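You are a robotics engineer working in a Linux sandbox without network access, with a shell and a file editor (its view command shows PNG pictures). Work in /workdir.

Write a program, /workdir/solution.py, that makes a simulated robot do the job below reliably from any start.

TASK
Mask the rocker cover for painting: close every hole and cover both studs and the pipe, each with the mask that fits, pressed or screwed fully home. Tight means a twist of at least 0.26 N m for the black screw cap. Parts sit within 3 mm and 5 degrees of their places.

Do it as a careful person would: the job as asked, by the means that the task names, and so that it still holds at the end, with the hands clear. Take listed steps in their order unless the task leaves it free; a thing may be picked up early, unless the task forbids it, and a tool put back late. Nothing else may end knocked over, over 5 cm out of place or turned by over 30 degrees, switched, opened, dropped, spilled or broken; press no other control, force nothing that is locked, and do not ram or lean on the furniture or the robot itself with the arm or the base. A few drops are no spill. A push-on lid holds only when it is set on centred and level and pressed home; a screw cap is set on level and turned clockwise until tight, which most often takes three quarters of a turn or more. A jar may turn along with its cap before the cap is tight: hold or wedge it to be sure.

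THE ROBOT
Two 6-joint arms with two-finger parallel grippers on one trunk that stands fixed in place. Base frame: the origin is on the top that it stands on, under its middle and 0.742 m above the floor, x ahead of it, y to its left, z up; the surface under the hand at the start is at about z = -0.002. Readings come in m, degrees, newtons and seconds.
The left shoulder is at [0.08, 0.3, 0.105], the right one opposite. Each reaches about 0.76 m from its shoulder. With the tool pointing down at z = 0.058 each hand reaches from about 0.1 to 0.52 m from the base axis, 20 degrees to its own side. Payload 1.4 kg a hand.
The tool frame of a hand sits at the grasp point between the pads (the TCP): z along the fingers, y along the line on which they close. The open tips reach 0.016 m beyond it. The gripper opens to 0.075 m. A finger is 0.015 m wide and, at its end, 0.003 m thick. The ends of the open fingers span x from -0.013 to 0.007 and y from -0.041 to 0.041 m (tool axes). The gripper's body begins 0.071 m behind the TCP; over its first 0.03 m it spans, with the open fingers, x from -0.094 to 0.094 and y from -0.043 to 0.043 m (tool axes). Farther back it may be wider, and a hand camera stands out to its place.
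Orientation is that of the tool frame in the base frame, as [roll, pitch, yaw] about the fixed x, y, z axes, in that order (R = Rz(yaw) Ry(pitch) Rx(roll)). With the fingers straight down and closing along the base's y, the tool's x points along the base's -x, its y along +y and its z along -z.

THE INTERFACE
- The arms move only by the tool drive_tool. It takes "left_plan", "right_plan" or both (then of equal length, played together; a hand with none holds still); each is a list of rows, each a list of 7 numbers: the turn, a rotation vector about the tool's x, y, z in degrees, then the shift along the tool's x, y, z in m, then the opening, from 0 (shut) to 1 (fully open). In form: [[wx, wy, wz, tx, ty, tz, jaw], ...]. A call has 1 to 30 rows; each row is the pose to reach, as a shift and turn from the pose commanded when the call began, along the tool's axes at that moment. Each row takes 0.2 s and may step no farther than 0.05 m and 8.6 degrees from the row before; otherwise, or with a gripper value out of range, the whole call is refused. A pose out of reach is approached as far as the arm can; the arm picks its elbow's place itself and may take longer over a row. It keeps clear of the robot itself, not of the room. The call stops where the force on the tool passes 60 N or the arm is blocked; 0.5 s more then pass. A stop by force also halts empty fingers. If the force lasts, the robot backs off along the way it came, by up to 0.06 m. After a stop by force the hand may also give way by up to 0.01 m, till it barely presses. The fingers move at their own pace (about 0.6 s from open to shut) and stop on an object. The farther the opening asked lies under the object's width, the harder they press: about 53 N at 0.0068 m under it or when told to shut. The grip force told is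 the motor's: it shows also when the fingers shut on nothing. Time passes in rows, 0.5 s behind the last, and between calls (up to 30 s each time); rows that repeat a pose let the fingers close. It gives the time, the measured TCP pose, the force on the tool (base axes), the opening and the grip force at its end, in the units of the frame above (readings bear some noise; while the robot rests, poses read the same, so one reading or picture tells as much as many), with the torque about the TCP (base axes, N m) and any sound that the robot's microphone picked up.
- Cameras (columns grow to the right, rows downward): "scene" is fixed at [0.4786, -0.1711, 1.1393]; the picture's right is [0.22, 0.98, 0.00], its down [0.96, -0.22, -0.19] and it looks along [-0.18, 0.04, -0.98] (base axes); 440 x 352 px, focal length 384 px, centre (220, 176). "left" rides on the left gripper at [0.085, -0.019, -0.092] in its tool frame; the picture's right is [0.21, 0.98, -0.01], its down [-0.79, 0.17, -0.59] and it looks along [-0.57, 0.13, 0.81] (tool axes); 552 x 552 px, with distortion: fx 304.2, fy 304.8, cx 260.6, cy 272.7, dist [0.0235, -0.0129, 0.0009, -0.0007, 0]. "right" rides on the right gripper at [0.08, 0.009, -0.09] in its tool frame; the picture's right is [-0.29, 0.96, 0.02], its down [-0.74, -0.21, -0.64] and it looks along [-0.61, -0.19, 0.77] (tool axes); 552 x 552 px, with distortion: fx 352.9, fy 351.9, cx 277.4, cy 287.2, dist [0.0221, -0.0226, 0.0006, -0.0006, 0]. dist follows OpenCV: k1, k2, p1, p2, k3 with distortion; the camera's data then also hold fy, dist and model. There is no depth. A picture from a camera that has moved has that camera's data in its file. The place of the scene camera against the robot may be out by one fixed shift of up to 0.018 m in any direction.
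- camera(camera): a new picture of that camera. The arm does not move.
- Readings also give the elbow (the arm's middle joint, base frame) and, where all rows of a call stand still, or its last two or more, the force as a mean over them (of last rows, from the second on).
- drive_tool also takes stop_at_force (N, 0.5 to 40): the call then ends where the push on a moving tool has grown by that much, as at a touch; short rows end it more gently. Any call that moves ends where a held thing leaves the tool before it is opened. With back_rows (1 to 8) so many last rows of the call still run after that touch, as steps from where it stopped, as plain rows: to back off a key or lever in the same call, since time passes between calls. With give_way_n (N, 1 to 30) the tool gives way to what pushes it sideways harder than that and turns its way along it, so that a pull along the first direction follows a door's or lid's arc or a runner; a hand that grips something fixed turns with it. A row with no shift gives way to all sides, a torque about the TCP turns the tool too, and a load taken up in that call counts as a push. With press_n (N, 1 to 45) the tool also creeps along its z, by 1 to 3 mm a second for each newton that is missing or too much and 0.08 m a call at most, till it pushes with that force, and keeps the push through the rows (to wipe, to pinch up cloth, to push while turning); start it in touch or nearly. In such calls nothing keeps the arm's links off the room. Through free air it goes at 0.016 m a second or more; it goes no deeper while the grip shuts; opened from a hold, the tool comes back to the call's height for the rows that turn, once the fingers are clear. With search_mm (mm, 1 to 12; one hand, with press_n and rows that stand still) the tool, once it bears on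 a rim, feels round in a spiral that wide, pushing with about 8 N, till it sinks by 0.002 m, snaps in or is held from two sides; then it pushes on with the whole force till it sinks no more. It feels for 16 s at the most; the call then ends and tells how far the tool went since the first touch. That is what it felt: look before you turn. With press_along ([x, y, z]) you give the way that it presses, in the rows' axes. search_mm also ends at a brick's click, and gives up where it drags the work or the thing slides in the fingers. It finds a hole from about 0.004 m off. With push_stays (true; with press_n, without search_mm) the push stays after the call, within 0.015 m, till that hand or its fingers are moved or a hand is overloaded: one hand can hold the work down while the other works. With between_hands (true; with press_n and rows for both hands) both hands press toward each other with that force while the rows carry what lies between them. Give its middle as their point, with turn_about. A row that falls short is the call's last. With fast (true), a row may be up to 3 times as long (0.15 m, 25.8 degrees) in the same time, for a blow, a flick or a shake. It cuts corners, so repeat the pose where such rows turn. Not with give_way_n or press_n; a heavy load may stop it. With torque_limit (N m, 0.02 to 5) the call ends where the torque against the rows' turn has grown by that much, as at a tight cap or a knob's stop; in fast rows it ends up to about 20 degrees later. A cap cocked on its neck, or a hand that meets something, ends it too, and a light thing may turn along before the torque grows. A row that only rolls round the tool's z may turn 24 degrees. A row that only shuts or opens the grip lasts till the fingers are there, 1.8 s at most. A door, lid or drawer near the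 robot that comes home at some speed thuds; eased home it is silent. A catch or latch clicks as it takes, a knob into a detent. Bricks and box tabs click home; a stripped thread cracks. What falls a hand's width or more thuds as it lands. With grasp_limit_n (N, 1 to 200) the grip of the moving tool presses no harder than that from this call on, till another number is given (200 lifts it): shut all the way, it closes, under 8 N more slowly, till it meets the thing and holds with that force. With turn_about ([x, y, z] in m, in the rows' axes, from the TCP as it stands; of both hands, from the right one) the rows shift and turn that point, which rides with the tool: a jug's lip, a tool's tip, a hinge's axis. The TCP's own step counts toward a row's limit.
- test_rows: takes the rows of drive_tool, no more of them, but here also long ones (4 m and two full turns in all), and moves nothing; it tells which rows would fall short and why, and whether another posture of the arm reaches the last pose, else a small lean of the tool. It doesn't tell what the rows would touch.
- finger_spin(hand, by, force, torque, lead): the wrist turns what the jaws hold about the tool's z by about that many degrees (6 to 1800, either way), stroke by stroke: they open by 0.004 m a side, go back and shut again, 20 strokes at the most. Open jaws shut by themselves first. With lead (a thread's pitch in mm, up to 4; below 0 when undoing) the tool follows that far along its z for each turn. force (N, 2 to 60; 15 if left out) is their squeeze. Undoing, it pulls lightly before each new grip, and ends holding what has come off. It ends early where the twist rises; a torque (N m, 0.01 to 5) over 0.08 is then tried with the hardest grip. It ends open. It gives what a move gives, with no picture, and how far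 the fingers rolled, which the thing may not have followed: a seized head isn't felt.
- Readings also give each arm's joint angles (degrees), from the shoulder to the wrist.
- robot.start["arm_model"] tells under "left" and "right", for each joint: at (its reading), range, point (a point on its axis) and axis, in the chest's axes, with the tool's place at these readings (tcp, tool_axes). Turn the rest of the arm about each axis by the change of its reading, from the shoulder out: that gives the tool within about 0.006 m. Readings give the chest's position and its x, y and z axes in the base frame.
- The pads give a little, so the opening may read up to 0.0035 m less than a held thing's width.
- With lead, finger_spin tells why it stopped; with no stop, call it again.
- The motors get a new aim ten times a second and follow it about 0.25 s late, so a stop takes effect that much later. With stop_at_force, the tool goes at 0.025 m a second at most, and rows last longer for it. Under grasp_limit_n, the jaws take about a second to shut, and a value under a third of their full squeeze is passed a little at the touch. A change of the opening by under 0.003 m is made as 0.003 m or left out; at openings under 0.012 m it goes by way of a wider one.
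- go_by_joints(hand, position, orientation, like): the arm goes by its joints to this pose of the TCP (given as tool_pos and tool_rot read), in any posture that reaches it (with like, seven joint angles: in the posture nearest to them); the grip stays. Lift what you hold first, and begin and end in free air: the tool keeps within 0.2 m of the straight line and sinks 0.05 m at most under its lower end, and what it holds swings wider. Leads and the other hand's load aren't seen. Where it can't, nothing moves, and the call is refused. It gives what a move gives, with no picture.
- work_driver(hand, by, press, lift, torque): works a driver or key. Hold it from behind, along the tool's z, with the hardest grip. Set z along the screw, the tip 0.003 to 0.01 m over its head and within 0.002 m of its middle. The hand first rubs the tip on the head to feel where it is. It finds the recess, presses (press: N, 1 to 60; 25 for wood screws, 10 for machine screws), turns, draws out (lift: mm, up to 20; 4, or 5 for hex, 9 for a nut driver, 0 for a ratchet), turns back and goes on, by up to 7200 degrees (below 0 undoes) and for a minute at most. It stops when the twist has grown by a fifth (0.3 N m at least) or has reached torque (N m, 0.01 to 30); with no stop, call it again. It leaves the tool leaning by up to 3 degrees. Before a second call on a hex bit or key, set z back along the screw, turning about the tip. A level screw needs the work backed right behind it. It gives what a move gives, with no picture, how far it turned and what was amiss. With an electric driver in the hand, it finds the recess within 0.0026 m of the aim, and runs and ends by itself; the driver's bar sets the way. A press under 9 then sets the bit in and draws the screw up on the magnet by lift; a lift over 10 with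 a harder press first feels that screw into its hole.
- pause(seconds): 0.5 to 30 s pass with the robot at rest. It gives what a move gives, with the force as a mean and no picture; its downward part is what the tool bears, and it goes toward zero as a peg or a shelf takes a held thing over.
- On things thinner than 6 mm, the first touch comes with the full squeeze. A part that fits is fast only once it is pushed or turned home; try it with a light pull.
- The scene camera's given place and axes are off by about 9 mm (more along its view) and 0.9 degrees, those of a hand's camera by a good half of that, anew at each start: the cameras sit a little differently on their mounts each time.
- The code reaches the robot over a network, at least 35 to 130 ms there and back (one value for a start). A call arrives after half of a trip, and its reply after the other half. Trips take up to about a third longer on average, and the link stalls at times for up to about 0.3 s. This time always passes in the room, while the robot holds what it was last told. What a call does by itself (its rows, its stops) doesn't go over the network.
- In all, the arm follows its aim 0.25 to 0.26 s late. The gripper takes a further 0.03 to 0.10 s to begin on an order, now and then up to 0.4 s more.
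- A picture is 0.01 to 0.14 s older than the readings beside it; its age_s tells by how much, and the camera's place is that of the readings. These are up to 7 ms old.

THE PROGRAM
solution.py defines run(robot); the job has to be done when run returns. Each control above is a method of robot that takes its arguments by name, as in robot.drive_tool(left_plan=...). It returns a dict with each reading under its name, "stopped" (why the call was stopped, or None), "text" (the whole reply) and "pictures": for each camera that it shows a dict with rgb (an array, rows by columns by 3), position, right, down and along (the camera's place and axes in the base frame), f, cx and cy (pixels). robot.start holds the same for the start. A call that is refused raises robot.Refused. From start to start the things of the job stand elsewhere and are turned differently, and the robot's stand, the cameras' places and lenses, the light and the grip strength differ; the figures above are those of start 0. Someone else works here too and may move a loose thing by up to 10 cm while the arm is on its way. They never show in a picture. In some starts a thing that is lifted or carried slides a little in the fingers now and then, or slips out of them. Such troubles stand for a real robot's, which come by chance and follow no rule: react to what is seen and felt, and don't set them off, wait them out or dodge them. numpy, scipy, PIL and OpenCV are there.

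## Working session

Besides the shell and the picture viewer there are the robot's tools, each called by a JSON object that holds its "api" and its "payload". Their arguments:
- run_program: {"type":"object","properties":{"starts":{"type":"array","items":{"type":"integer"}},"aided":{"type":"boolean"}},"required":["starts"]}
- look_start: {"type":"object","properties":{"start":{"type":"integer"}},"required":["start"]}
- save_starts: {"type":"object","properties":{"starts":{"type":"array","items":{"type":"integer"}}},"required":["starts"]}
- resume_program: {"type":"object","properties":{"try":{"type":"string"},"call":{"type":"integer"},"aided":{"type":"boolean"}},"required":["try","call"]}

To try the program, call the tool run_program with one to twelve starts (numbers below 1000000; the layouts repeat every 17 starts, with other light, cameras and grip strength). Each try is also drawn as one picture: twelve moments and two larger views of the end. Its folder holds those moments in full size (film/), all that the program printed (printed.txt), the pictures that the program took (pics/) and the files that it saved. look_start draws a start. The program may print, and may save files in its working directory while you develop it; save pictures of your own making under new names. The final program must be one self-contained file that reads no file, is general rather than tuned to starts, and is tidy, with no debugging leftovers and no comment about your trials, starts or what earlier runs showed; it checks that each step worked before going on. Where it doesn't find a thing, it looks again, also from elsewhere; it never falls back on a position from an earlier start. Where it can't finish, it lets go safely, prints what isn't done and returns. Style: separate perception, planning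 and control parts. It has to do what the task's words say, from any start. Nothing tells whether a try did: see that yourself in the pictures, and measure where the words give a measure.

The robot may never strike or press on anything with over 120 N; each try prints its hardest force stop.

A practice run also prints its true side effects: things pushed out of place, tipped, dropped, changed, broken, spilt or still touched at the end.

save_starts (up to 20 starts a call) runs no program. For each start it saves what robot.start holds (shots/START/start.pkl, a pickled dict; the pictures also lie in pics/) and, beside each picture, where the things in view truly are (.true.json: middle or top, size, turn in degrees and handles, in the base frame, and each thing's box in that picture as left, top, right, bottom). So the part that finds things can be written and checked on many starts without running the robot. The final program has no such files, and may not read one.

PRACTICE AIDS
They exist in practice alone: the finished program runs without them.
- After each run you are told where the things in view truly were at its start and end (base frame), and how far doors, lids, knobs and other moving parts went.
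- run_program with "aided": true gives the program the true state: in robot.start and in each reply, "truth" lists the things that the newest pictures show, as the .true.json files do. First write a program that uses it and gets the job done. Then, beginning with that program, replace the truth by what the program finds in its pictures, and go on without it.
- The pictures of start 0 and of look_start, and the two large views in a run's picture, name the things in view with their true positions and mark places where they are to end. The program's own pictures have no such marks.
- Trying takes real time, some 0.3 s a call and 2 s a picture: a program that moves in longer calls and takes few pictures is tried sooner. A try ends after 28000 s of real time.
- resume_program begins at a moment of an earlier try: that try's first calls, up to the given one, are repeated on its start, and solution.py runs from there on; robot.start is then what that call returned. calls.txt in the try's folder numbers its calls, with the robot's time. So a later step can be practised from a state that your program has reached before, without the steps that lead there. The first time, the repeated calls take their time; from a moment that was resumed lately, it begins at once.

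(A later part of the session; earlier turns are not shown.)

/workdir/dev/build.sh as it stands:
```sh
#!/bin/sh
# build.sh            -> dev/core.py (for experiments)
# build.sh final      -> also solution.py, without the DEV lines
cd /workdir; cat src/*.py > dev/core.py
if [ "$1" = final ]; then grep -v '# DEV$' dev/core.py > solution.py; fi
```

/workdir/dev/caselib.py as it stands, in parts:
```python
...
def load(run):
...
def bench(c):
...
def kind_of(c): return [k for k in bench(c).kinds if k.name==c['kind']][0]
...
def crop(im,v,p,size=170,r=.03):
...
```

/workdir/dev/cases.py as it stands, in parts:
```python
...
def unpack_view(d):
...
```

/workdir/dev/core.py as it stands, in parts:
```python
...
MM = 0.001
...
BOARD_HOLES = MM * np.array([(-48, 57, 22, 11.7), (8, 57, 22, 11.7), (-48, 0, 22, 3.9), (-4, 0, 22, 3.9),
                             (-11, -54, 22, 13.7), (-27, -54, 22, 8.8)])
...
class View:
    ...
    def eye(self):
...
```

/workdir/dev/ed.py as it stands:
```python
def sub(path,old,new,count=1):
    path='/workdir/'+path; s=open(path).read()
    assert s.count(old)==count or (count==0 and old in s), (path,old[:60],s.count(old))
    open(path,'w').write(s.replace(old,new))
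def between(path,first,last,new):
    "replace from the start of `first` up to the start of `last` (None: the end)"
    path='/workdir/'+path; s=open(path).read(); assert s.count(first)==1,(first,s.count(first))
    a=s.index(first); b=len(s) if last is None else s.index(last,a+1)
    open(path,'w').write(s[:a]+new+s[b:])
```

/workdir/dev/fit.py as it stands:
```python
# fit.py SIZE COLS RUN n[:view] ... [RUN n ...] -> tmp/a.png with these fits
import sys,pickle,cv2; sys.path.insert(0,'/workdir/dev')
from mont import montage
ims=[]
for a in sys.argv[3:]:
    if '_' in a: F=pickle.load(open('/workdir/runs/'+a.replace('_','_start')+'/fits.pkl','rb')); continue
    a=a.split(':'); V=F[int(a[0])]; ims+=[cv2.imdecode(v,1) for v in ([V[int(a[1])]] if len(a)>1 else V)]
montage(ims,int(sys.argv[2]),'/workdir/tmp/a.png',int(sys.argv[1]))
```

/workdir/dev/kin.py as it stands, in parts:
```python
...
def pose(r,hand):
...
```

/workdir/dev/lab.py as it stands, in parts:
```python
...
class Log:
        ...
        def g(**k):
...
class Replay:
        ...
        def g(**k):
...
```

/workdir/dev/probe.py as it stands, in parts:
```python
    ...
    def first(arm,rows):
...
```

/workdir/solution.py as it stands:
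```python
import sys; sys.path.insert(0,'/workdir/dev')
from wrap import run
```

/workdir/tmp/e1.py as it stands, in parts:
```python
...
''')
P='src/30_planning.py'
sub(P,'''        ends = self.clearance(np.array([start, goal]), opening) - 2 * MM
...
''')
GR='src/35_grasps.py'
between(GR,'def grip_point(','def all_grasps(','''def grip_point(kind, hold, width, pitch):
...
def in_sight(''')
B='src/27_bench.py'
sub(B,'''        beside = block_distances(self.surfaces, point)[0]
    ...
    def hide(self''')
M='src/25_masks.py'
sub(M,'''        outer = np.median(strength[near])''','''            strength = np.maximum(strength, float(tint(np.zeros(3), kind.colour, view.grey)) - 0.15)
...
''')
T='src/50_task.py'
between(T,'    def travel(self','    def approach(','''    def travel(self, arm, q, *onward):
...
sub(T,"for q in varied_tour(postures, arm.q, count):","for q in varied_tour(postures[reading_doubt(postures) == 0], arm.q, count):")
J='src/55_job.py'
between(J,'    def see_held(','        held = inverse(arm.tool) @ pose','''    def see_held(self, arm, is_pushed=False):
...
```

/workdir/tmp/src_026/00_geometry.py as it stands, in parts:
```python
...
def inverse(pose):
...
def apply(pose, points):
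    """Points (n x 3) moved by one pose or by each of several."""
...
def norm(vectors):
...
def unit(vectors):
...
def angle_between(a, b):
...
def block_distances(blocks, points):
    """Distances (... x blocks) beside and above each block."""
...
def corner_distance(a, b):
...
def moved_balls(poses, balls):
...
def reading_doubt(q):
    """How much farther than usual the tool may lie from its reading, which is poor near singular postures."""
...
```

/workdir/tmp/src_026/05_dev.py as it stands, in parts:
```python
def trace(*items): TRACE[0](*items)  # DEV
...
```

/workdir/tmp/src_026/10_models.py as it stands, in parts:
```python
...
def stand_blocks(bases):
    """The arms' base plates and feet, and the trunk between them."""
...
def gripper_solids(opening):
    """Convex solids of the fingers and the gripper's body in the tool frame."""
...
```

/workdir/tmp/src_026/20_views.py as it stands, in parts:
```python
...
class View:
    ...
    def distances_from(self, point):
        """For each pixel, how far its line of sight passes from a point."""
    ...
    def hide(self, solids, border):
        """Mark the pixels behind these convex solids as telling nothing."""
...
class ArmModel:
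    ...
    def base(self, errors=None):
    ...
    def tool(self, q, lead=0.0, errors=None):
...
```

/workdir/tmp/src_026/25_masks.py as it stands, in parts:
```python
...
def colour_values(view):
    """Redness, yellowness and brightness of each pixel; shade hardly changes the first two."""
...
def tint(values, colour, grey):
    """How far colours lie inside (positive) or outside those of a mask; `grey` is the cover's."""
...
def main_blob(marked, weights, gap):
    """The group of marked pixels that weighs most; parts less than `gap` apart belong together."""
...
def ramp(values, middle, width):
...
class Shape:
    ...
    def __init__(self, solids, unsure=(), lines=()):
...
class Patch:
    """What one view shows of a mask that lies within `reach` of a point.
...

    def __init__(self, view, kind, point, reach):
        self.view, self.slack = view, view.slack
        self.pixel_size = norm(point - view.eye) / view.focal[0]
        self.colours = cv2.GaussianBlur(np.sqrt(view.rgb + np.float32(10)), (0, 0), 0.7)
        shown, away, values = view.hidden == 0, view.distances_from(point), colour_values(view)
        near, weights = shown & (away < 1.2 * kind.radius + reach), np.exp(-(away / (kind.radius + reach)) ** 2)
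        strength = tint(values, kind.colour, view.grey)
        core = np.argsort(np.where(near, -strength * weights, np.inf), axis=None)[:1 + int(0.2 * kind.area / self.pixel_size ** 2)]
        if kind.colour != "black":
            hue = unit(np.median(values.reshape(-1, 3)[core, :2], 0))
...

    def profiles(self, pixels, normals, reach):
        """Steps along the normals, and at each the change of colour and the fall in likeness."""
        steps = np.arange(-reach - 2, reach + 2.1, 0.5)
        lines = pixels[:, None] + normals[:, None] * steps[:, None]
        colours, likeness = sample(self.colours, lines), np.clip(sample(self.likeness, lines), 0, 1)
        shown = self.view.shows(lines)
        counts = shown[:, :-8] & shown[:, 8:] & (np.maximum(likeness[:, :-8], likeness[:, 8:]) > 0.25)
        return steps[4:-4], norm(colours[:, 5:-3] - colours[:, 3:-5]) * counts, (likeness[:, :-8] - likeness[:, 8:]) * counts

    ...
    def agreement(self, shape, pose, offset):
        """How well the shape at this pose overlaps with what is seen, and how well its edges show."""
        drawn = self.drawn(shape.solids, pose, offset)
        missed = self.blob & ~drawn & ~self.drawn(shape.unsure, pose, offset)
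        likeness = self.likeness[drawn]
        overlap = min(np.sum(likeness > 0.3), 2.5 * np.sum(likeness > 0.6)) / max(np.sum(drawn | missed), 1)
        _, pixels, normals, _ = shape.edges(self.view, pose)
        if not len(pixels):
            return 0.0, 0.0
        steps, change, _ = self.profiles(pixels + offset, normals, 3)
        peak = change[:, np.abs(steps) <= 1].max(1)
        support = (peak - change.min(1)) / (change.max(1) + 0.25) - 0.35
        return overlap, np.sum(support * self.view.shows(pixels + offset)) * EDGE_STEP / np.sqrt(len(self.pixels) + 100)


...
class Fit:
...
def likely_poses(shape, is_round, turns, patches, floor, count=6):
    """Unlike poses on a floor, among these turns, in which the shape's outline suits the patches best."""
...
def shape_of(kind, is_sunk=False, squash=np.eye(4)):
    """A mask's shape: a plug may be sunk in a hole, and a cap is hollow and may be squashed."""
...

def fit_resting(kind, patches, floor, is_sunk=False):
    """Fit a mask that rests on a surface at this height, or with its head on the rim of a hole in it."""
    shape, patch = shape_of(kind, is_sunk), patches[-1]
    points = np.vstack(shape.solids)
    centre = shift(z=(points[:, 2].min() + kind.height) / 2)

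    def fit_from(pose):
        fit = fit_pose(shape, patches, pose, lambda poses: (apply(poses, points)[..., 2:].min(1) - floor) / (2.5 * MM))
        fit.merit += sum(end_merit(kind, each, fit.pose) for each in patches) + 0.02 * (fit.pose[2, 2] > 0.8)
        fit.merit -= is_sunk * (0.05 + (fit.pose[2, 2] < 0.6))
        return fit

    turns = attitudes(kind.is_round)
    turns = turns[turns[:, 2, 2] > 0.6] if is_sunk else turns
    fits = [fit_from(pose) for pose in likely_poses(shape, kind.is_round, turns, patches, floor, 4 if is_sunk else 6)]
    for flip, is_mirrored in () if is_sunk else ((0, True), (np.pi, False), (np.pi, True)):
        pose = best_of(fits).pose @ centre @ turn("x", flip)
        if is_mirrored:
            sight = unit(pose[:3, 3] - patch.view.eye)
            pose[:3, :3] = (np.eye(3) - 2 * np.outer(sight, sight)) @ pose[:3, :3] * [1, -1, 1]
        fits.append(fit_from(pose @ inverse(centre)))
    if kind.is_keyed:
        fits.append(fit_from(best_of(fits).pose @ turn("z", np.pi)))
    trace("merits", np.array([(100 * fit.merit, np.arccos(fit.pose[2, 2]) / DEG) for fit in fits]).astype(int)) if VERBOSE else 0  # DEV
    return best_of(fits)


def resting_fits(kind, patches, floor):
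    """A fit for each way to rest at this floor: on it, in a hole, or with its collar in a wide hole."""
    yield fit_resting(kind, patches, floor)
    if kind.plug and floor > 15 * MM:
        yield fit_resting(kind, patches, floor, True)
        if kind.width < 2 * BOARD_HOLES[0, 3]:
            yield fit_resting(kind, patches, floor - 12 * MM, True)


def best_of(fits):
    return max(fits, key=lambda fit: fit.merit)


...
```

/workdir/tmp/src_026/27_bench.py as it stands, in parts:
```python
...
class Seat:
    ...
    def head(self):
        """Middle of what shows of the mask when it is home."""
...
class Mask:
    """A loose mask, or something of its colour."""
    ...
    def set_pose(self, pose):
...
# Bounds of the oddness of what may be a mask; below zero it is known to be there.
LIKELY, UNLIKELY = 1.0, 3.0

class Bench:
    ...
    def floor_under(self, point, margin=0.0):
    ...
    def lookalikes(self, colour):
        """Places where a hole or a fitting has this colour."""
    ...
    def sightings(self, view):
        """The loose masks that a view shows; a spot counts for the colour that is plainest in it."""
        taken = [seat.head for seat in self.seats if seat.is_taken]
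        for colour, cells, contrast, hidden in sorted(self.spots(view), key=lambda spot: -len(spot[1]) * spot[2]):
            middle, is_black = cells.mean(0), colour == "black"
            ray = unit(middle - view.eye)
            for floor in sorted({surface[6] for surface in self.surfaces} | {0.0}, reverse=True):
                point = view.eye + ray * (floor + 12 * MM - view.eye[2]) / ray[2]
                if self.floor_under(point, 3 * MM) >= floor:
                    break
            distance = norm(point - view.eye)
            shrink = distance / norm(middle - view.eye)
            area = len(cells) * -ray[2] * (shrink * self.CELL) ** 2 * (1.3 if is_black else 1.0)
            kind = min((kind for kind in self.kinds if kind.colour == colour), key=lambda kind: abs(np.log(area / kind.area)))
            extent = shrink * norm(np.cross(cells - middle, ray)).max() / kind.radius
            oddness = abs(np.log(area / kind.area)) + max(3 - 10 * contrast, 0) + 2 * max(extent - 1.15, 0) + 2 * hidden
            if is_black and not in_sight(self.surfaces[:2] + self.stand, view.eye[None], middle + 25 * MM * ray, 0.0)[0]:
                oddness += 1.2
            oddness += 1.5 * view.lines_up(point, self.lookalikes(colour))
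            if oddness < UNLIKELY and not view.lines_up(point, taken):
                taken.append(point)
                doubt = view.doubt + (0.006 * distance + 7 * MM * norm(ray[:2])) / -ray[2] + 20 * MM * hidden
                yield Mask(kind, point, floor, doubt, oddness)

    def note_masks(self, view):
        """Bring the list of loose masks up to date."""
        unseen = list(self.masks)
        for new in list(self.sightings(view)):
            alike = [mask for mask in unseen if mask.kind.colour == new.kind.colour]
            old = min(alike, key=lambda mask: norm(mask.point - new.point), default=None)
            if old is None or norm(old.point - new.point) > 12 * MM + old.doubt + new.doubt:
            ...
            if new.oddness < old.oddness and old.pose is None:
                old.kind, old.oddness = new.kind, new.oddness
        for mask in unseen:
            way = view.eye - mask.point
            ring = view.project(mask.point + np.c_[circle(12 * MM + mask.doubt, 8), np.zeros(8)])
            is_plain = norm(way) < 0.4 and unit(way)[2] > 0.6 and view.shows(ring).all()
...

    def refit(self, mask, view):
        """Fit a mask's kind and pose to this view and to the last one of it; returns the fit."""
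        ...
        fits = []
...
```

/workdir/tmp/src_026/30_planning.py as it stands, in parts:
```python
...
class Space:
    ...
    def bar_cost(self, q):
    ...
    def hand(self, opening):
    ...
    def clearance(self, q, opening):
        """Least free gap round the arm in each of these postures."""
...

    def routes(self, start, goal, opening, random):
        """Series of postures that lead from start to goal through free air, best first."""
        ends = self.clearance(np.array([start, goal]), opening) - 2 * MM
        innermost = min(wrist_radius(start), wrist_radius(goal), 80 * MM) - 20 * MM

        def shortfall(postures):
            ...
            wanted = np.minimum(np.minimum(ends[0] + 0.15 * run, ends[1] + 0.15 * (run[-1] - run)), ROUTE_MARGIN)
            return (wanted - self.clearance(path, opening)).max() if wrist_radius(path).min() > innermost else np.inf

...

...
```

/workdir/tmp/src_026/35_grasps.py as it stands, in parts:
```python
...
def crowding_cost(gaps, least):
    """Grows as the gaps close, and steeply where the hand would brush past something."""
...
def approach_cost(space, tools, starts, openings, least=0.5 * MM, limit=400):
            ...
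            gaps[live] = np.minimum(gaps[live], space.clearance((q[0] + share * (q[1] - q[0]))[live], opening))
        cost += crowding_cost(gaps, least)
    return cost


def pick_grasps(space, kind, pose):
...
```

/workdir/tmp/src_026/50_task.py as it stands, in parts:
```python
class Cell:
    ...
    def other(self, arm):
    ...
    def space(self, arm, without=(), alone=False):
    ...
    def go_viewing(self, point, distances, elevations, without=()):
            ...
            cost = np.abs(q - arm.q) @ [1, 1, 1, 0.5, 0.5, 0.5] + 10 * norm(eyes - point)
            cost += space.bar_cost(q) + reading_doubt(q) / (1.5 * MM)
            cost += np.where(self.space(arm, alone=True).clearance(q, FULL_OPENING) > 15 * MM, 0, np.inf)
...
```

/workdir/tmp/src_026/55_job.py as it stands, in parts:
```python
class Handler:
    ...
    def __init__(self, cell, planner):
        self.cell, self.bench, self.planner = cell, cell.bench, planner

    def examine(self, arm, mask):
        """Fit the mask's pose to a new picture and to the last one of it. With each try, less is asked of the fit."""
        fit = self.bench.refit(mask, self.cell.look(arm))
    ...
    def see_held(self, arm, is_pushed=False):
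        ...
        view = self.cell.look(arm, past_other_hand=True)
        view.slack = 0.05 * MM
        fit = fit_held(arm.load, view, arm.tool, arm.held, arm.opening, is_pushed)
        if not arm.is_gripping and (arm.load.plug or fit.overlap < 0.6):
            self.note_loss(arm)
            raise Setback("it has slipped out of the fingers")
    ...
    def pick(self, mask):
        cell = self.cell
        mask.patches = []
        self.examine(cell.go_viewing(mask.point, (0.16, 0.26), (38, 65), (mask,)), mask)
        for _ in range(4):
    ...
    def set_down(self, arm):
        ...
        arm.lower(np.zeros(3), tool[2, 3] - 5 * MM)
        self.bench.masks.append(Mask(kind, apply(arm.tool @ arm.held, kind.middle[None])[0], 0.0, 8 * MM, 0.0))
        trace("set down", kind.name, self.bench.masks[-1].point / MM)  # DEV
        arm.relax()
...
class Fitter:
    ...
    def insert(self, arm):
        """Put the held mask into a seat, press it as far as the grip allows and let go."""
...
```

```bash
cd /workdir && python3 - <<'E'
import sys; sys.path.insert(0,'dev')
from ed import *
# guard zone
sub('src/30_planning.py','''    def routes(self, start, goal, opening, random):
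        """Series of postures that lead from start to goal through free air, best first."""
        ends = self.clearance(np.array([start, goal]), opening) - 2 * MM
''','''    def guard_gap(self, q, opening):
        """Roughly how far the hand stays outside the zone that the robot keeps free round the arm's foot."""
        balls = moved_balls(self.model.tool(q), self.hand(opening))
        gaps = corner_distance(*block_distances(stand_blocks([self.model.base()])[:2], balls)).min(-1)
        return (gaps - balls[..., 3]).min(-1) - 20 * MM

    def guard_cost(self, q, opening):
        return 10 * ramp(-self.guard_gap(q, opening), 0.0, 40 * MM) if len(q) else np.zeros(0)

    def routes(self, start, goal, opening, random):
        """Series of postures that lead from start to goal through free air, best first."""
        def gaps(q):
            return np.minimum(self.clearance(q, opening), self.guard_gap(q, opening))

        ends = gaps(np.array([start, goal])) - 2 * MM
''')
sub('src/30_planning.py','(wanted - self.clearance(path, opening)).max()','(wanted - gaps(path)).max()')
sub('src/35_grasps.py','''        cost += crowding_cost(gaps, least)
    return cost
''','''        cost += crowding_cost(gaps, least)
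        cost[live] += np.maximum(*(space.guard_cost(end[live], opening) for end in q))
    return cost
''')
sub('src/50_task.py','cost += space.bar_cost(q) + reading_doubt(q) / (1.5 * MM)','cost += space.bar_cost(q) + space.guard_cost(q, FULL_OPENING) + reading_doubt(q) / (1.5 * MM)')
E
sh dev/tr.sh 026_8 300 312 200; sh dev/tr.sh 026_8 625 665 200 | grep -v "test row"; sh dev/tr.sh 026_8 835 900 200| grep -v "test row"; sh dev/tr.sh 026_14 590 620 200; sh dev/tr.sh 026_14 778 800 200
```

```text
[302 t393] seated #34 blue tilt 2 ov 0.99/1.45 [-0.4 0.3 -0.8]
[302 t393] next orange sensor mask [92.8 52.5 12] 0.0114 1
[305 t397] examine #35 orange [91.2 45.4 14] tilt 19 ov 0.98/1.65 0
[305 t397] plan left 1.55 0 25.5 30 [-56 1 129 51 49 87]
[308 t403] examine #36 orange [88.2 47.3 8.6] tilt 29 ov 0.78/1.00 0
[308 t403] SETBACK orange sensor mask there is no such mask where it seemed to be ['pick', 'examine']
[308 t403] next red pipe cap [392.4 164.3 33.1] 0.00524 1
[311 t409] examine #37 red [388.1 162.6 35.7] tilt 1 ov 0.97/1.56 21.1
[311 t409] plan left -0.649 0 34.2 20 [-22 13 107 41 -7 -23]
[626 t856] held #93 yellow tilt 3 ov 0.97/1.15 [0 0 0.2 -0.1 0.5 0]
[626 t856] entry [1 0] [0 1.2 -8.9] 8.7 true 0.058 2
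[627] press 6/5 12/4.1 20/2.6 27/-0.33 34/-7.1/snap
[636 t872] seated #94 yellow tilt 1 ov 0.96/1.38 [0.2 -0.2 -1.5]
[636 t872] next yellow bung [194.5 -603.3 33.1] 0.0766 1
[639 t876] examine #95 yellow [195.3 -600.4 35] tilt 19 ov 0.93/1.43 21.1
[639 t876] plan right -0.493 0 25.5 10 [-57 31 80 72 7 -14]
[642 t880] examine #96 yellow [187.5 -602.8 26.2] tilt 39 ov 0.98/1.36 21.1
[642 t880] plan right 0.737 0 25.5 30 [-63 35 76 73 4 2]
[645 t883] examine #97 yellow [188.5 -606 19.5] tilt 38 ov 0.99/1.38 21.1
[645 t883] plan right 1.02 0 25.5 30 [-63 34 78 71 1 -4]
[648 t886] examine #98 yellow [187.7 -602.4 31.9] tilt 20 ov 0.97/1.42 21.1
[648 t886] plan right -0.378 0 25.5 10 [-63 34 76 75 4 2]
[651 t889] examine #99 yellow [188.7 -607.6 16.2] tilt 38 ov 0.98/1.38 21.1
[651 t889] SETBACK yellow bung its pose stays unclear ['pick']
[651 t889] next black screw cap [190 -723.9 12] 0.488 1
[654 t893] examine #100 black [189.2 -724.2 14.4] tilt 2 ov 0.96/1.63 0
[654 t893] plan right -0.324 0 24.6 10 [-70 44 61 64 -2 -20]
[657 t896] examine #101 black [189.6 -724 14.5] tilt 3 ov 0.96/1.60 0
[662 t905] grip [-0.7 0.4 0.5] 10.6 10.4 52
[664 t906] held #102 black tilt 4 ov 0.93/1.30 [0.3 0.1 -0.1 0.6 -0.4 0]
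[835 t1115] seated #118 yellow tilt 3 ov 0.97/1.34 [0.3 0.5 -1.1]
[835 t1115] search 80
[841 t1126] next orange sensor mask [88.2 47.3 8.6] 0.372 2
[845 t1133] examine #119 orange [92.8 45.7 15.3] tilt 18 ov 0.97/1.60 0
[845 t1133] plan left 1.38 0 25.5 30 [-56 1 130 51 48 87]
[848 t1138] examine #120 orange [91.9 45.8 12] tilt 163 ov 0.75/0.97 0
[848 t1138] plan right 3.86 1 30 30 [80 8 113 35 -7 17]
[855 t1156] examine #121 orange [92.8 46.1 13.9] tilt 19 ov 0.75/1.29 0
[855 t1156] plan left 1.59 0 25.5 30 [-55 2 129 53 49 89]
[861 t1172] examine #122 orange [89.7 44.6 14.3] tilt 18 ov 0.72/1.06 0
[861 t1172] plan right 2.3 0 42.8 10 [77 24 93 58 -24 -45]
[868 t1189] examine #123 orange [94 46.6 14.1] tilt 19 ov 0.74/1.26 0
[868 t1189] SETBACK orange sensor mask its pose stays unclear ['pick']
[868 t1189] search 20
[872 t1199] search 130
[877 t1208] search [0.2 -0.2 0]
[881 t1217] next orange sensor mask [94 46.6 14.1] 0.372 3
[884 t1221] examine #124 orange [92.7 46.2 15.7] tilt 18 ov 0.98/1.58 0
[884 t1221] plan left 1.34 0 25.5 30 [-56 1 129 52 48 87]
[887 t1226] examine #125 orange [92.2 46.4 12.3] tilt 161 ov 0.74/0.99 0
[887 t1226] plan right 3.89 1 30 30 [78 7 115 33 -9 18]
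[894 t1246] examine #126 orange [92.2 46.1 13.7] tilt 19 ov 0.74/1.25 0
[894 t1246] plan left 1.56 0 25.5 30 [-55 2 129 53 49 89]
[900 t1261] examine #127 orange [92.3 46 14.2] tilt 19 ov 0.77/1.30 0
[595 t774] grip [0.2 1 1.5] 12.5 11.1 51.4
[597 t775] held #70 yellow tilt 97 ov 0.96/1.28 [0.2 0 0.1 -0.1 -0.9 -0.1]
[604 t792] handover [274.7 -101.3 99.7] [-75 9 108 26 -9 91] [25 16 87 79 -27 -1] 70
[605 t792] held #71 yellow tilt 107 ov 0.97/1.35 [0 0.1 0.1 -0.1 0.4 -0.4]
[606 t792] offered #72 yellow tilt 108 ov 0.33/0.54 [-0.6 1.6 0.7]
[606 t792] SETBACK yellow bung it is not offered as planned ['advance', 'hand_over']
[607 t792] held #73 yellow tilt 108 ov 0.98/1.35 [-0 0 0.1 -0 0.2 -0.1]
[613 t804] handover [237.7 -4.7 113.2] [-79 0 110 49 -15 80] [37 19 84 71 -39 2] 70
[614 t804] held #74 yellow tilt 111 ov 0.96/1.32 [0 -0 0 0.1 0.3 0.3]
[615 t804] offered #75 yellow tilt 111 ov 0.94/1.42 [-0 1.4 0.6]
[620 t811] grip [0.4 0.1 0.3] 7.84 6.7 50.5
[779 t1039] grip [-0 -0.5 0.1] 12.5 11.1 51
[781 t1041] held #100 yellow tilt 99 ov 0.93/1.33 [-0.5 0 -0.2 0.1 -1.2 -0.1]
[786 t1052] handover [191.7 -94.2 104.7] [-50 41 70 64 50 -21] [72 -24 123 57 8 -51] 70
[787 t1052] held #101 yellow tilt 112 ov 0.94/1.29 [-0.3 0.1 -0 0.1 -0.9 0.1]
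[788 t1052] offered #102 yellow tilt 113 ov 0.20/0.35 [-0.4 1.1 1.2]
[788 t1052] SETBACK yellow bung it is not offered as planned ['advance', 'hand_over']
[789 t1052] held #103 yellow tilt 112 ov 0.94/1.29 [-0.1 0 0.1 -0 -0.3 -0]
[797 t1069] handover [242.1 -6.7 102.9] [-79 2 111 44 -17 71] [38 27 74 81 -36 -5] 70
[798 t1069] held #104 yellow tilt 109 ov 0.96/1.29 [0.1 -0 0.1 0 0.3 0.1]
[799 t1069] offered #105 yellow tilt 109 ov 0.56/0.85 [-1 0.4 -0.4]
```

```bash
cd /workdir && sh dev/build.sh && python3 dev/fit.py 250 5 026_8 36:1 120:1 122:1 95 96:1 97:1 98:1 99:1 026_14 72 102 && cp tmp/a.png tmp/b.png && python3 dev/refit.py 026_8 examine 36 120 122 95 96 97 98 99 -p
```

```text
026_8 35 examine orange tilt 19/19 ov 0.98/1.65 [-3.6 -2.6  1. ]
026_8 36 examine orange tilt 29/19 ov 0.78/1.00 [-6.6 -0.7 -4.4]
026_8 95 examine yellow tilt 19/41 ov 0.93/1.43 [ 9.4  5.7 18. ]
026_8 96 examine yellow tilt 39/41 ov 0.98/1.36 [1.6 3.3 9.2]
026_8 97 examine yellow tilt 38/41 ov 0.99/1.38 [2.6 0.1 2.5]
026_8 98 examine yellow tilt 20/41 ov 0.97/1.42 [ 1.8  3.7 14.9]
026_8 99 examine yellow tilt 38/41 ov 0.98/1.38 [ 2.8 -1.5 -0.8]
026_8 119 examine orange tilt 18/19 ov 0.97/1.60 [-2.  -2.4  2.3]
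026_8 120 examine orange tilt 163/19 ov 0.75/0.97 [-2.9 -2.2 -1. ]
026_8 121 examine orange tilt 19/19 ov 0.75/1.29 [-2.  -1.9  0.9]
026_8 122 examine orange tilt 18/19 ov 0.72/1.06 [-5.1 -3.5  1.3]
cpu 24
```

View /workdir/tmp/b.png

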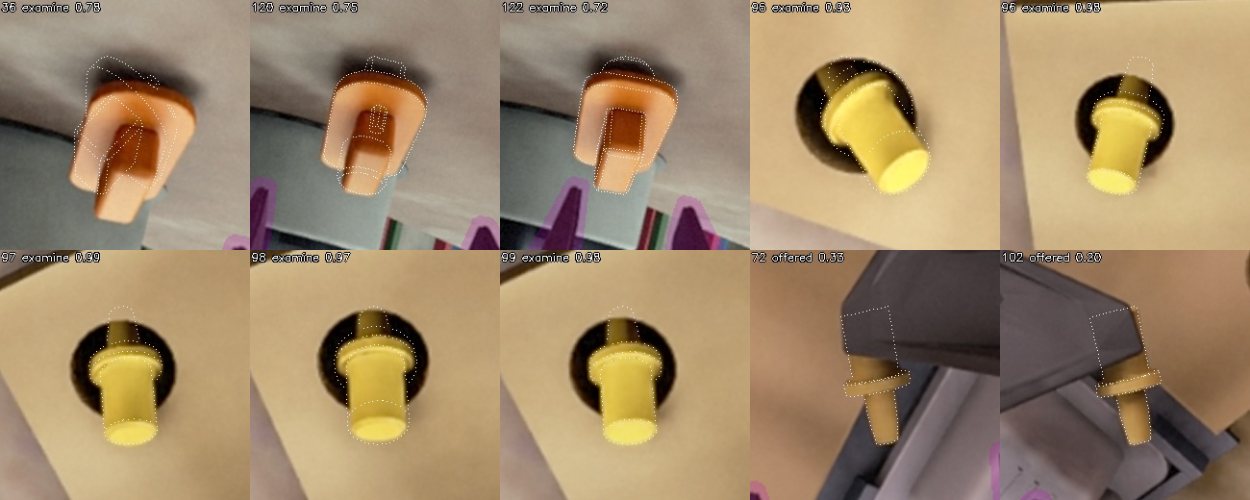

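View /workdir/tmp/a.png

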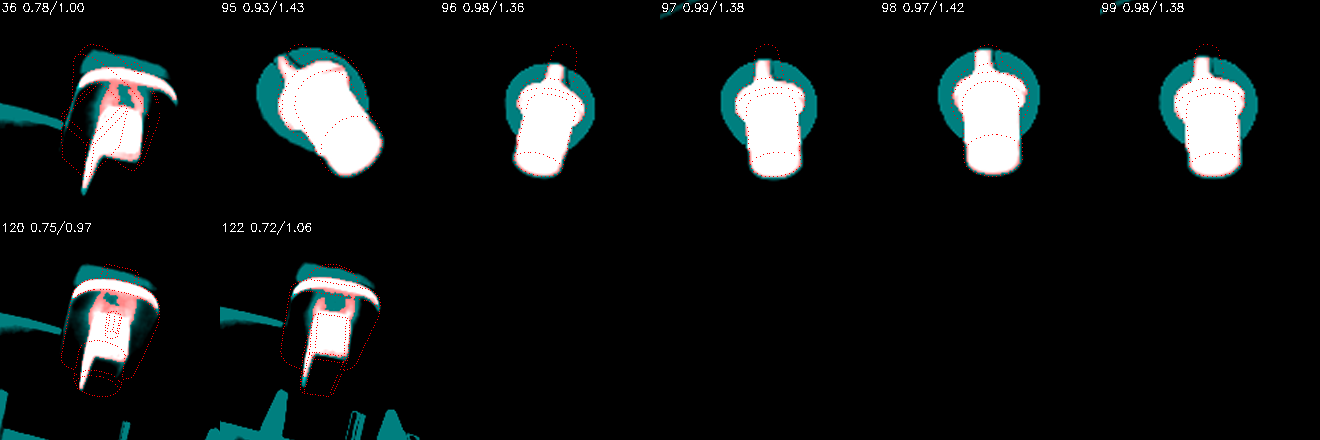

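```bash
cd /workdir && python3 - <<'E'
import sys; sys.path.insert(0,'dev')
from ed import *
between('src/25_masks.py','''    def __init__(self, view, kind, point, reach):
        self.view, self.slack''','    def profiles(self','''    def __init__(self, view, kind, point, reach, share=None):
        """`share` fixes the threshold between surround and mask; without it, it adapts to the mask's border."""
        self.view, self.slack = view, view.slack
        self.pixel_size = norm(point - view.eye) / view.focal[0]
        self.colours = cv2.GaussianBlur(np.sqrt(view.rgb + np.float32(10)), (0, 0), 0.7)
        shown, away, values = view.hidden == 0, view.distances_from(point), colour_values(view)
        near, weights = shown & (away < 1.2 * kind.radius + reach), np.exp(-(away / (kind.radius + reach)) ** 2)
        strength = tint(values, kind.colour, view.grey)
        core = np.argsort(np.where(near, -strength * weights, np.inf), axis=None)[:1 + int(0.2 * kind.area / self.pixel_size ** 2)]
        if kind.colour != "black":
            hue = unit(np.median(values.reshape(-1, 3)[core, :2], 0))
            strength -= 1.5 * np.maximum(np.abs(values[..., :2] @ [-hue[1], hue[0]]) - 0.15, 0) * (strength > 0) * np.minimum(2 * strength, 1)
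            strength = np.maximum(strength, float(tint(np.zeros(3), kind.colour, view.grey)) - 0.15)
        outer = np.median(strength[near]) if near.any() else 0.0
        contrast = strength.ravel()[core].mean() - outer
        least = 0.0 if kind.colour == "yellow" else -0.3 * (outer + contrast)
        level = max(outer + (0.3 if kind.colour == "warm" else 0.45) * contrast, least)
        if share:
            level, contrast = outer + share * contrast, 2 * min(share, 1 - share) * contrast
            outer = level - contrast / 2
        self.blob = main_blob(near & (strength > level), weights, 4.5 * MM / self.pixel_size)
        for _ in range(0 if share else 3):
            gap = cv2.distanceTransform((~self.blob).astype(np.uint8), cv2.DIST_L2, 3)
            around = shown & (gap > 3) & (gap < 12) & (strength < level)
            if around.any():
                outer = np.percentile(strength[around], 70)
                contrast = np.percentile(strength[self.blob], 80) - outer
                level = outer + min(0.4 * contrast, 0.6 * (np.median(strength[self.blob]) - outer))
                self.blob = main_blob(near & (strength > level), weights, 4.5 * MM / self.pixel_size)
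        contrast = max(contrast, 0.05)
        is_faint = ramp(strength, max(outer + 0.15 * contrast, min(level, 0.0)), 0.15 * contrast)
        is_dark = 1 - ramp(self.colours.max(2), 7.0, 1.0)
        self.likeness = np.maximum(ramp(strength, level, 0.5 * contrast), 0.5 * np.maximum(is_faint, is_dark)).astype(np.float32)

    @property
    def area(self):
        return self.blob.sum() * self.pixel_size ** 2

    def differs_from(self, other):
        return np.sum(self.blob ^ other.blob) > 0.15 * np.sum(self.blob | other.blob)

''')
sub('src/25_masks.py','np.sqrt(len(self.pixels) + 100)','np.sqrt(self.blob.sum() + 100)')
sub('src/25_masks.py','''def fit_resting(kind, patches, floor, is_sunk=False):
    """Fit a mask that rests on a surface at this height, or with its head on the rim of a hole in it."""''','''def fit_resting(kind, patches, guesses, floor, is_sunk=False):
    """Fit a mask that rests on a surface at this height, or with its head on the rim of a hole in it."""''')
sub('src/25_masks.py','''    fits = [fit_from(pose) for pose in likely_poses(shape, kind.is_round, turns, patches, floor, 4 if is_sunk else 6)]
''','''    guesses = [pose for pose in guesses if abs(apply(pose, points)[:, 2].min() - floor) < 5 * MM]
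    fits = [fit_from(pose) for pose in guesses + likely_poses(shape, kind.is_round, turns, patches, floor, 4 if is_sunk else 6)]
''')
between('src/25_masks.py','def resting_fits','def best_of','''def resting_fits(kind, patches, guesses, floor):
    """A fit for each way to rest at this floor: on it, in a hole, or with its collar in a wide hole."""
    yield fit_resting(kind, patches, guesses, floor)
    if kind.plug and floor > 15 * MM:
        yield fit_resting(kind, patches, guesses, floor, True)
        if kind.width < 2 * BOARD_HOLES[0, 3]:
            yield fit_resting(kind, patches, guesses, floor - 12 * MM, True)


''')
between('src/27_bench.py','    def refit(self',None,'''    def bears(self, kind, pose, floor):
        """Whether there is such a floor under a mask, and no hole that its collar would sink into."""
        collar, middle = apply(pose, kind.head[0]), apply(pose, kind.middle[None])[0]
        holes = self.scale * BOARD_HOLES[BOARD_HOLES[:, 3] * self.scale > kind.width / 2 + 2 * MM]
        is_over_hole = any((norm((apply(board, holes[:, :3]) - collar.mean(0))[:, :2]) < holes[:, 3]).any() for board, _ in self.boards)
        if kind.plug and is_over_hole and collar[:, 2].min() > floor - 6 * MM and pose[2, 2] > 0.6:
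            return False
        return any(floor == self.floor_under(middle, margin) for margin in (-6 * MM, 6 * MM))

    def best_rest(self, mask, kinds, patches):
        """Fit, kind and floor by which a mask explains these patches best."""
        fits = []
        floors = [mask.floor] + [self.floor_under(mask.point, margin) for margin in (-15 * MM, 15 * MM)]
        for floor in dict.fromkeys(floors + [0.0, BOARD_HOLES[0, 2] * self.scale]):
            if floor in floors or all(fit.overlap < 0.88 for fit, _, _ in fits):
                for kind in kinds:
                    guesses = [mask.pose] if mask.pose is not None and kind is mask.kind else []
                    fits += [(fit, kind, floor) for fit in resting_fits(kind, patches, guesses, floor)]
        for fit, kind, floor in fits:
            fit.merit += 0.1 if self.bears(kind, fit.pose, floor) else -0.05
        return max(fits, key=lambda entry: entry[0].merit)

    def refit(self, mask, view):
        """Fit a mask's kind and pose to this view and to the most unlike earlier one; returns the fit.

        While the fit is poor, other thresholds for its colour are tried."""
        if mask not in self.masks:
            self.masks.append(mask)
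        kinds = sorted((kind for kind in self.kinds if kind.colour == mask.kind.colour), key=lambda kind: kind.area)
        earlier = sorted(mask.patches, key=lambda patch: angle_between(patch.view.eye - mask.point, view.eye - mask.point))[-1:]
        for patch in earlier:
            patch.slack = 1.5 * MM
        results = []
        for share in (None, 0.15, 0.75, 0.3, 0.6):
            if any(result[0].overlap > 0.9 for result in results):
                break
            patch = Patch(view, kinds[-1], mask.point, 10 * MM + mask.doubt, share)
            patch.slack = 0.2 * MM
            least, most = (0.55, 1.6) if share else (0.25, np.inf)
            if least * kinds[0].area < patch.area < most * kinds[-1].area and all(patch.differs_from(result[3]) for result in results):
                results.append((*self.best_rest(mask, kinds, earlier + [patch]), patch))
        if not results:
            return Fit(None, 0.0, 0.0)
        fit, mask.kind, mask.floor, patch = max(results, key=lambda result: result[0].merit)
        mask.patches = earlier + [patch]
        mask.set_pose(fit.pose)
        trace("examine", mask.kind, shape_of(mask.kind), fit, mask.patches, mask.floor / MM)  # DEV
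        self.masks = [each for each in self.masks if each is mask or norm(each.point - mask.point) > 12 * MM + 0.5 * each.doubt]
        return fit
''')
sub('src/27_bench.py','''                old.kind, old.oddness = new.kind, new.oddness
''','''                old.kind, old.oddness = new.kind, new.oddness
            if old.pose is None and any(norm((old.point - place)[:2]) < 14 * MM for place in self.lookalikes(old.kind.colour)):
                old.oddness = max(old.oddness, LOOKALIKE)
''')
sub('src/27_bench.py','oddness += 1.5 * view.lines_up','oddness += LOOKALIKE * view.lines_up')
sub('src/27_bench.py','LIKELY, UNLIKELY = 1.0, 3.0','LIKELY, LOOKALIKE, UNLIKELY = 1.0, 1.5, 3.0')
# carry the count of tries over a set-down
sub('src/55_job.py','''        self.cell, self.bench, self.planner = cell, cell.bench, planner

    def examine''','''        self.cell, self.bench, self.planner = cell, cell.bench, planner
        self.tries = 0

    def examine''')
sub('src/55_job.py','''        mask.patches = []
''','''        mask.patches, self.tries = [], mask.failures
''')
sub('src/55_job.py','''        self.bench.masks.append(Mask(kind, apply(arm.tool @ arm.held, kind.middle[None])[0], 0.0, 8 * MM, 0.0))
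''','''        point = apply(arm.tool @ arm.held, kind.middle[None])[0]
        self.bench.masks.append(Mask(kind, point, 0.0, 8 * MM, 0.0, failures=self.tries))
''')
sub('src/55_job.py','''        view.slack = 0.05 * MM
        doubt = 2''','''        view.slack = 0.05 * MM
        near_side = int(apply(inverse(giver.tool), view.eye[None])[0, 1] > 0)
        view.hide([apply(giver.tool, solid) for solid in gripper_solids(giver.opening)[near_side:-1:2]], 1)
        doubt = 2''')
E
grep -n "\.pixels" src/*.py dev/lab.py dev/refit.py; sh dev/build.sh; export OMP_NUM_THREADS=1; python3 dev/refit.py 026_8 examine 36 120 122 95 96 97 98 99 & python3 dev/refit.py 026_4 examine 77 104 135 141 142 143 132 133 134 136 137 138 139 140; wait; python3 dev/refit.py 024_8 examine 102 103 104 105 106 130 131 132
```

```text
026_8 35 examine orange tilt 19/19 ov 0.98/1.65 [-3.6 -2.6  1. ]
026_8 36 examine orange tilt 19/19 ov 0.97/1.61 [-3.4 -1.3  1.2]
026_8 95 examine yellow tilt 39/41 ov 0.97/1.36 [ 3.2 -2.7 -1.1]
026_8 96 examine yellow tilt 38/41 ov 0.97/1.35 [ 3.  -1.8 -1.6]
026_8 97 examine yellow tilt 39/41 ov 0.98/1.36 [ 2.8 -2.  -1.4]
026_8 98 examine yellow tilt 38/41 ov 0.98/1.37 [ 3.4 -2.  -1. ]
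026_8 99 examine yellow tilt 39/41 ov 0.98/1.36 [ 2.6 -1.9 -1.5]
026_8 119 examine orange tilt 18/19 ov 0.97/1.60 [-2.  -2.4  2.3]
026_8 120 examine orange tilt 19/19 ov 0.97/1.59 [-2.6 -1.5  1. ]
026_8 121 examine orange tilt 19/19 ov 0.97/1.59 [-1.9 -1.8  0.7]
026_8 122 examine orange tilt 19/19 ov 0.97/1.59 [-2.5 -2.   1. ]
cpu 27
026_4 77 examine black tilt 3/0 ov 0.36/0.71 [-2.1 -0.6  0.4]
026_4 104 examine black tilt 3/0 ov 0.53/0.97 [-1.5  0.3 -0.6]
026_4 132 examine black tilt 51/0 ov 0.32/0.46 [446.3  -0.5   4. ]
026_4 133 examine black tilt 169/0 ov 0.43/0.51 [-260.9  597.    22.5]
026_4 134 examine black tilt 56/0 ov 0.29/0.44 [445.7 -80.4   5.5]
026_4 135 examine black tilt 6/0 ov 0.52/0.85 [-1.3  1.1  0.3]
026_4 136 examine black tilt 109/0 ov 0.40/0.54 [ 264.8 1051.2    3.2]
026_4 137 examine black tilt 10/0 ov 0.66/0.97 [-322.6  399.     0.2]
026_4 138 examine black tilt 31/0 ov 0.62/0.87 [-156.1  836.     0.7]
026_4 139 examine black tilt 86/0 ov 0.39/0.46 [-43.4  74.4  11.4]
026_4 140 examine black tilt 49/0 ov 0.48/0.71 [-249.5  111.    27.4]
141 nothing
026_4 141 examine black tilt 151/0 ov 0.24/0.38 [-11.3  15.9   8.7]
026_4 142 examine black tilt 97/0 ov 0.36/0.41 [-39.9  50.6  55.7]
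026_4 143 examine black tilt 25/0 ov 0.54/0.64 [-16.3  24.9   8.5]
cpu 35
024_8 102 examine yellow tilt 37/41 ov 0.97/1.45 [ 4.7 -3.2 -1.8]
024_8 103 examine yellow tilt 28/41 ov 0.99/1.33 [3.1 0.3 1.6]
024_8 104 examine yellow tilt 31/40 ov 0.93/1.37 [15.5  7.5 14.8]
024_8 105 examine yellow tilt 39/40 ov 0.97/1.34 [ 3.3 -0.4 -2.4]
024_8 106 examine yellow tilt 38/40 ov 0.97/1.36 [ 3.1 -1.2 -2.9]
024_8 130 examine yellow tilt 38/42 ov 0.98/1.39 [ 3.9 -0.6 -2.1]
024_8 131 examine yellow tilt 38/42 ov 0.97/1.38 [ 2.7 -0.5  1.9]
024_8 132 examine yellow tilt 37/42 ov 0.97/1.40 [ 4.4 -1.2 -1.5]
cpu 6
```

```bash
cd /workdir && cat > tmp/q.py <<'E'
import sys; sys.path.insert(0,'/workdir/dev')
from caselib import *
C={c['n']:c for c in load('026_4') if c['tag']=='examine'}; rows=[]
for n in (77,135,137):
    c=C[n]; v=cases.unpack_view(c['view']); k=kind_of(c); p=c['args'][0]; print(v.grey,c['args'])
    s=tint(colour_values(v),'black',v.grey); g=lambda a:cv2.cvtColor(np.clip(a,0,255).astype('u1'),8)
    ims=[v.rgb[...,::-1].copy(),g(128+400*s)]
    for sh in (None,.6,.75):
        P=Patch(v,k,p,.01+c['args'][2],sh); ims.append(np.dstack([P.likeness*255,P.likeness*255,P.blob*255]).astype('u1')); print(sh,round(P.area/k.area,2),end=' ')
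    rows.append(np.hstack([crop(i,v,p,200,.05) for i in ims]))
cv2.imwrite('tmp/a.png',np.vstack(rows))
E
python3 tmp/q.py
```

```text
[ 0.04 -0.05  9.  ] (array([ 0.34, -0.41,  0.01]), 0.0, np.float64(0.007029203373960974), 0)
None 4.05 0.6 3.61 0.75 3.02 [ 0.05 -0.05  9.  ] (array([ 0.34, -0.41,  0.01]), 0.0, 0.001, 0)
None 2.67 0.6 2.47 0.75 2.02 [-0.04  0.01  9.  ] (array([ 0.01, -0.01,  0.01]), 0.0, np.float64(0.016777017813562473), 0)
None 3.81 0.6 1.07 0.75 0.63 
```

View /workdir/tmp/a.png

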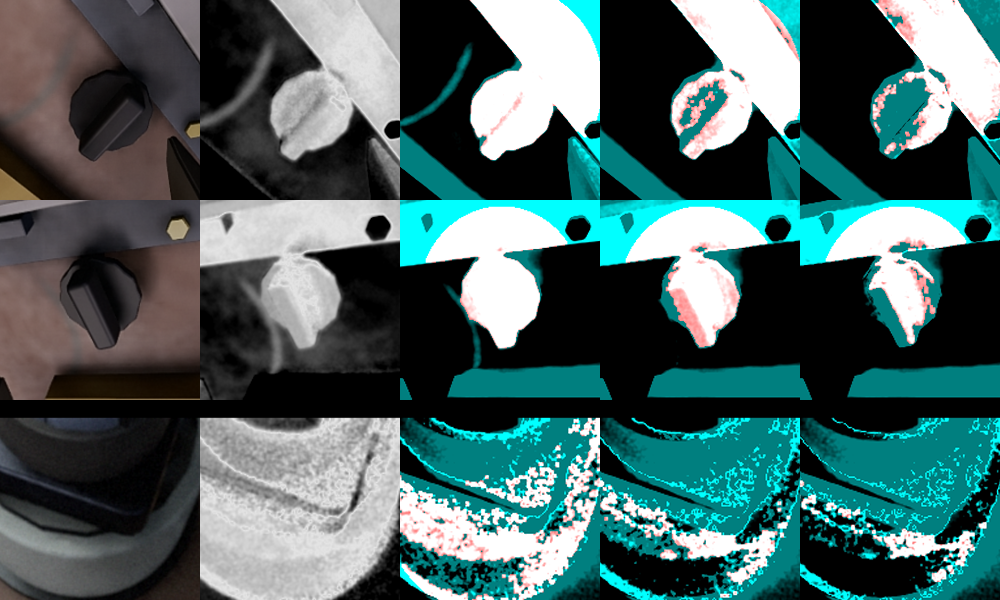

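```bash
cd /workdir && python3 - <<'E'
import sys; sys.path.insert(0,'dev')
from ed import *
sub('src/25_masks.py','''        strength = tint(values, kind.colour, view.grey)
        core =''','''        strength = tint(values, kind.colour, view.grey)
        if share and kind.colour == "black":
            strength = np.minimum(strength, 0.05) - 0.8 * values[..., 2]
        core =''')
E
sh dev/build.sh; export OMP_NUM_THREADS=1; python3 dev/refit.py 026_4 examine 77 104 135 141 142 143 132 133 134 136 137 138 139 140; python3 tmp/q.py
```

```text
026_4 77 examine black tilt 3/0 ov 0.36/0.71 [-2.1 -0.6  0.4]
026_4 104 examine black tilt 3/0 ov 0.53/0.97 [-1.5  0.3 -0.6]
026_4 132 examine black tilt 11/0 ov 0.31/0.42 [436.9   3.8   1.2]
026_4 133 examine black tilt 169/0 ov 0.43/0.51 [-260.9  597.    22.5]
026_4 134 examine black tilt 85/0 ov 0.33/0.42 [439.9 -50.5   4.1]
026_4 135 examine black tilt 6/0 ov 0.52/0.85 [-1.3  1.1  0.3]
026_4 136 examine black tilt 117/0 ov 0.35/0.50 [ 259.7 1054.6    2.9]
026_4 137 examine black tilt 32/0 ov 0.38/0.57 [-324.3  404.9    3.2]
026_4 138 examine black tilt 31/0 ov 0.62/0.87 [-156.1  836.     0.7]
026_4 139 examine black tilt 94/0 ov 0.37/0.36 [-41.6  71.3  11.4]
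026_4 140 examine black tilt 130/0 ov 0.40/0.62 [-251.5  111.3   25.3]
026_4 141 examine black tilt 121/0 ov 0.73/0.46 [-128.3  114.1    1.3]
026_4 141 examine black tilt 151/0 ov 0.24/0.38 [-11.3  15.9   8.7]
026_4 142 examine black tilt 97/0 ov 0.36/0.41 [-39.9  50.6  55.7]
026_4 143 examine black tilt 25/0 ov 0.54/0.64 [-16.3  24.9   8.5]
cpu 37
[ 0.04 -0.05  9.  ] (array([ 0.34, -0.41,  0.01]), 0.0, np.float64(0.007029203373960974), 0)
None 4.05 0.6 1.94 0.75 1.76 [ 0.05 -0.05  9.  ] (array([ 0.34, -0.41,  0.01]), 0.0, 0.001, 0)
None 2.67 0.6 1.96 0.75 1.85 [-0.04  0.01  9.  ] (array([ 0.01, -0.01,  0.01]), 0.0, np.float64(0.016777017813562473), 0)
None 3.81 0.6 3.82 0.75 3.59 
```

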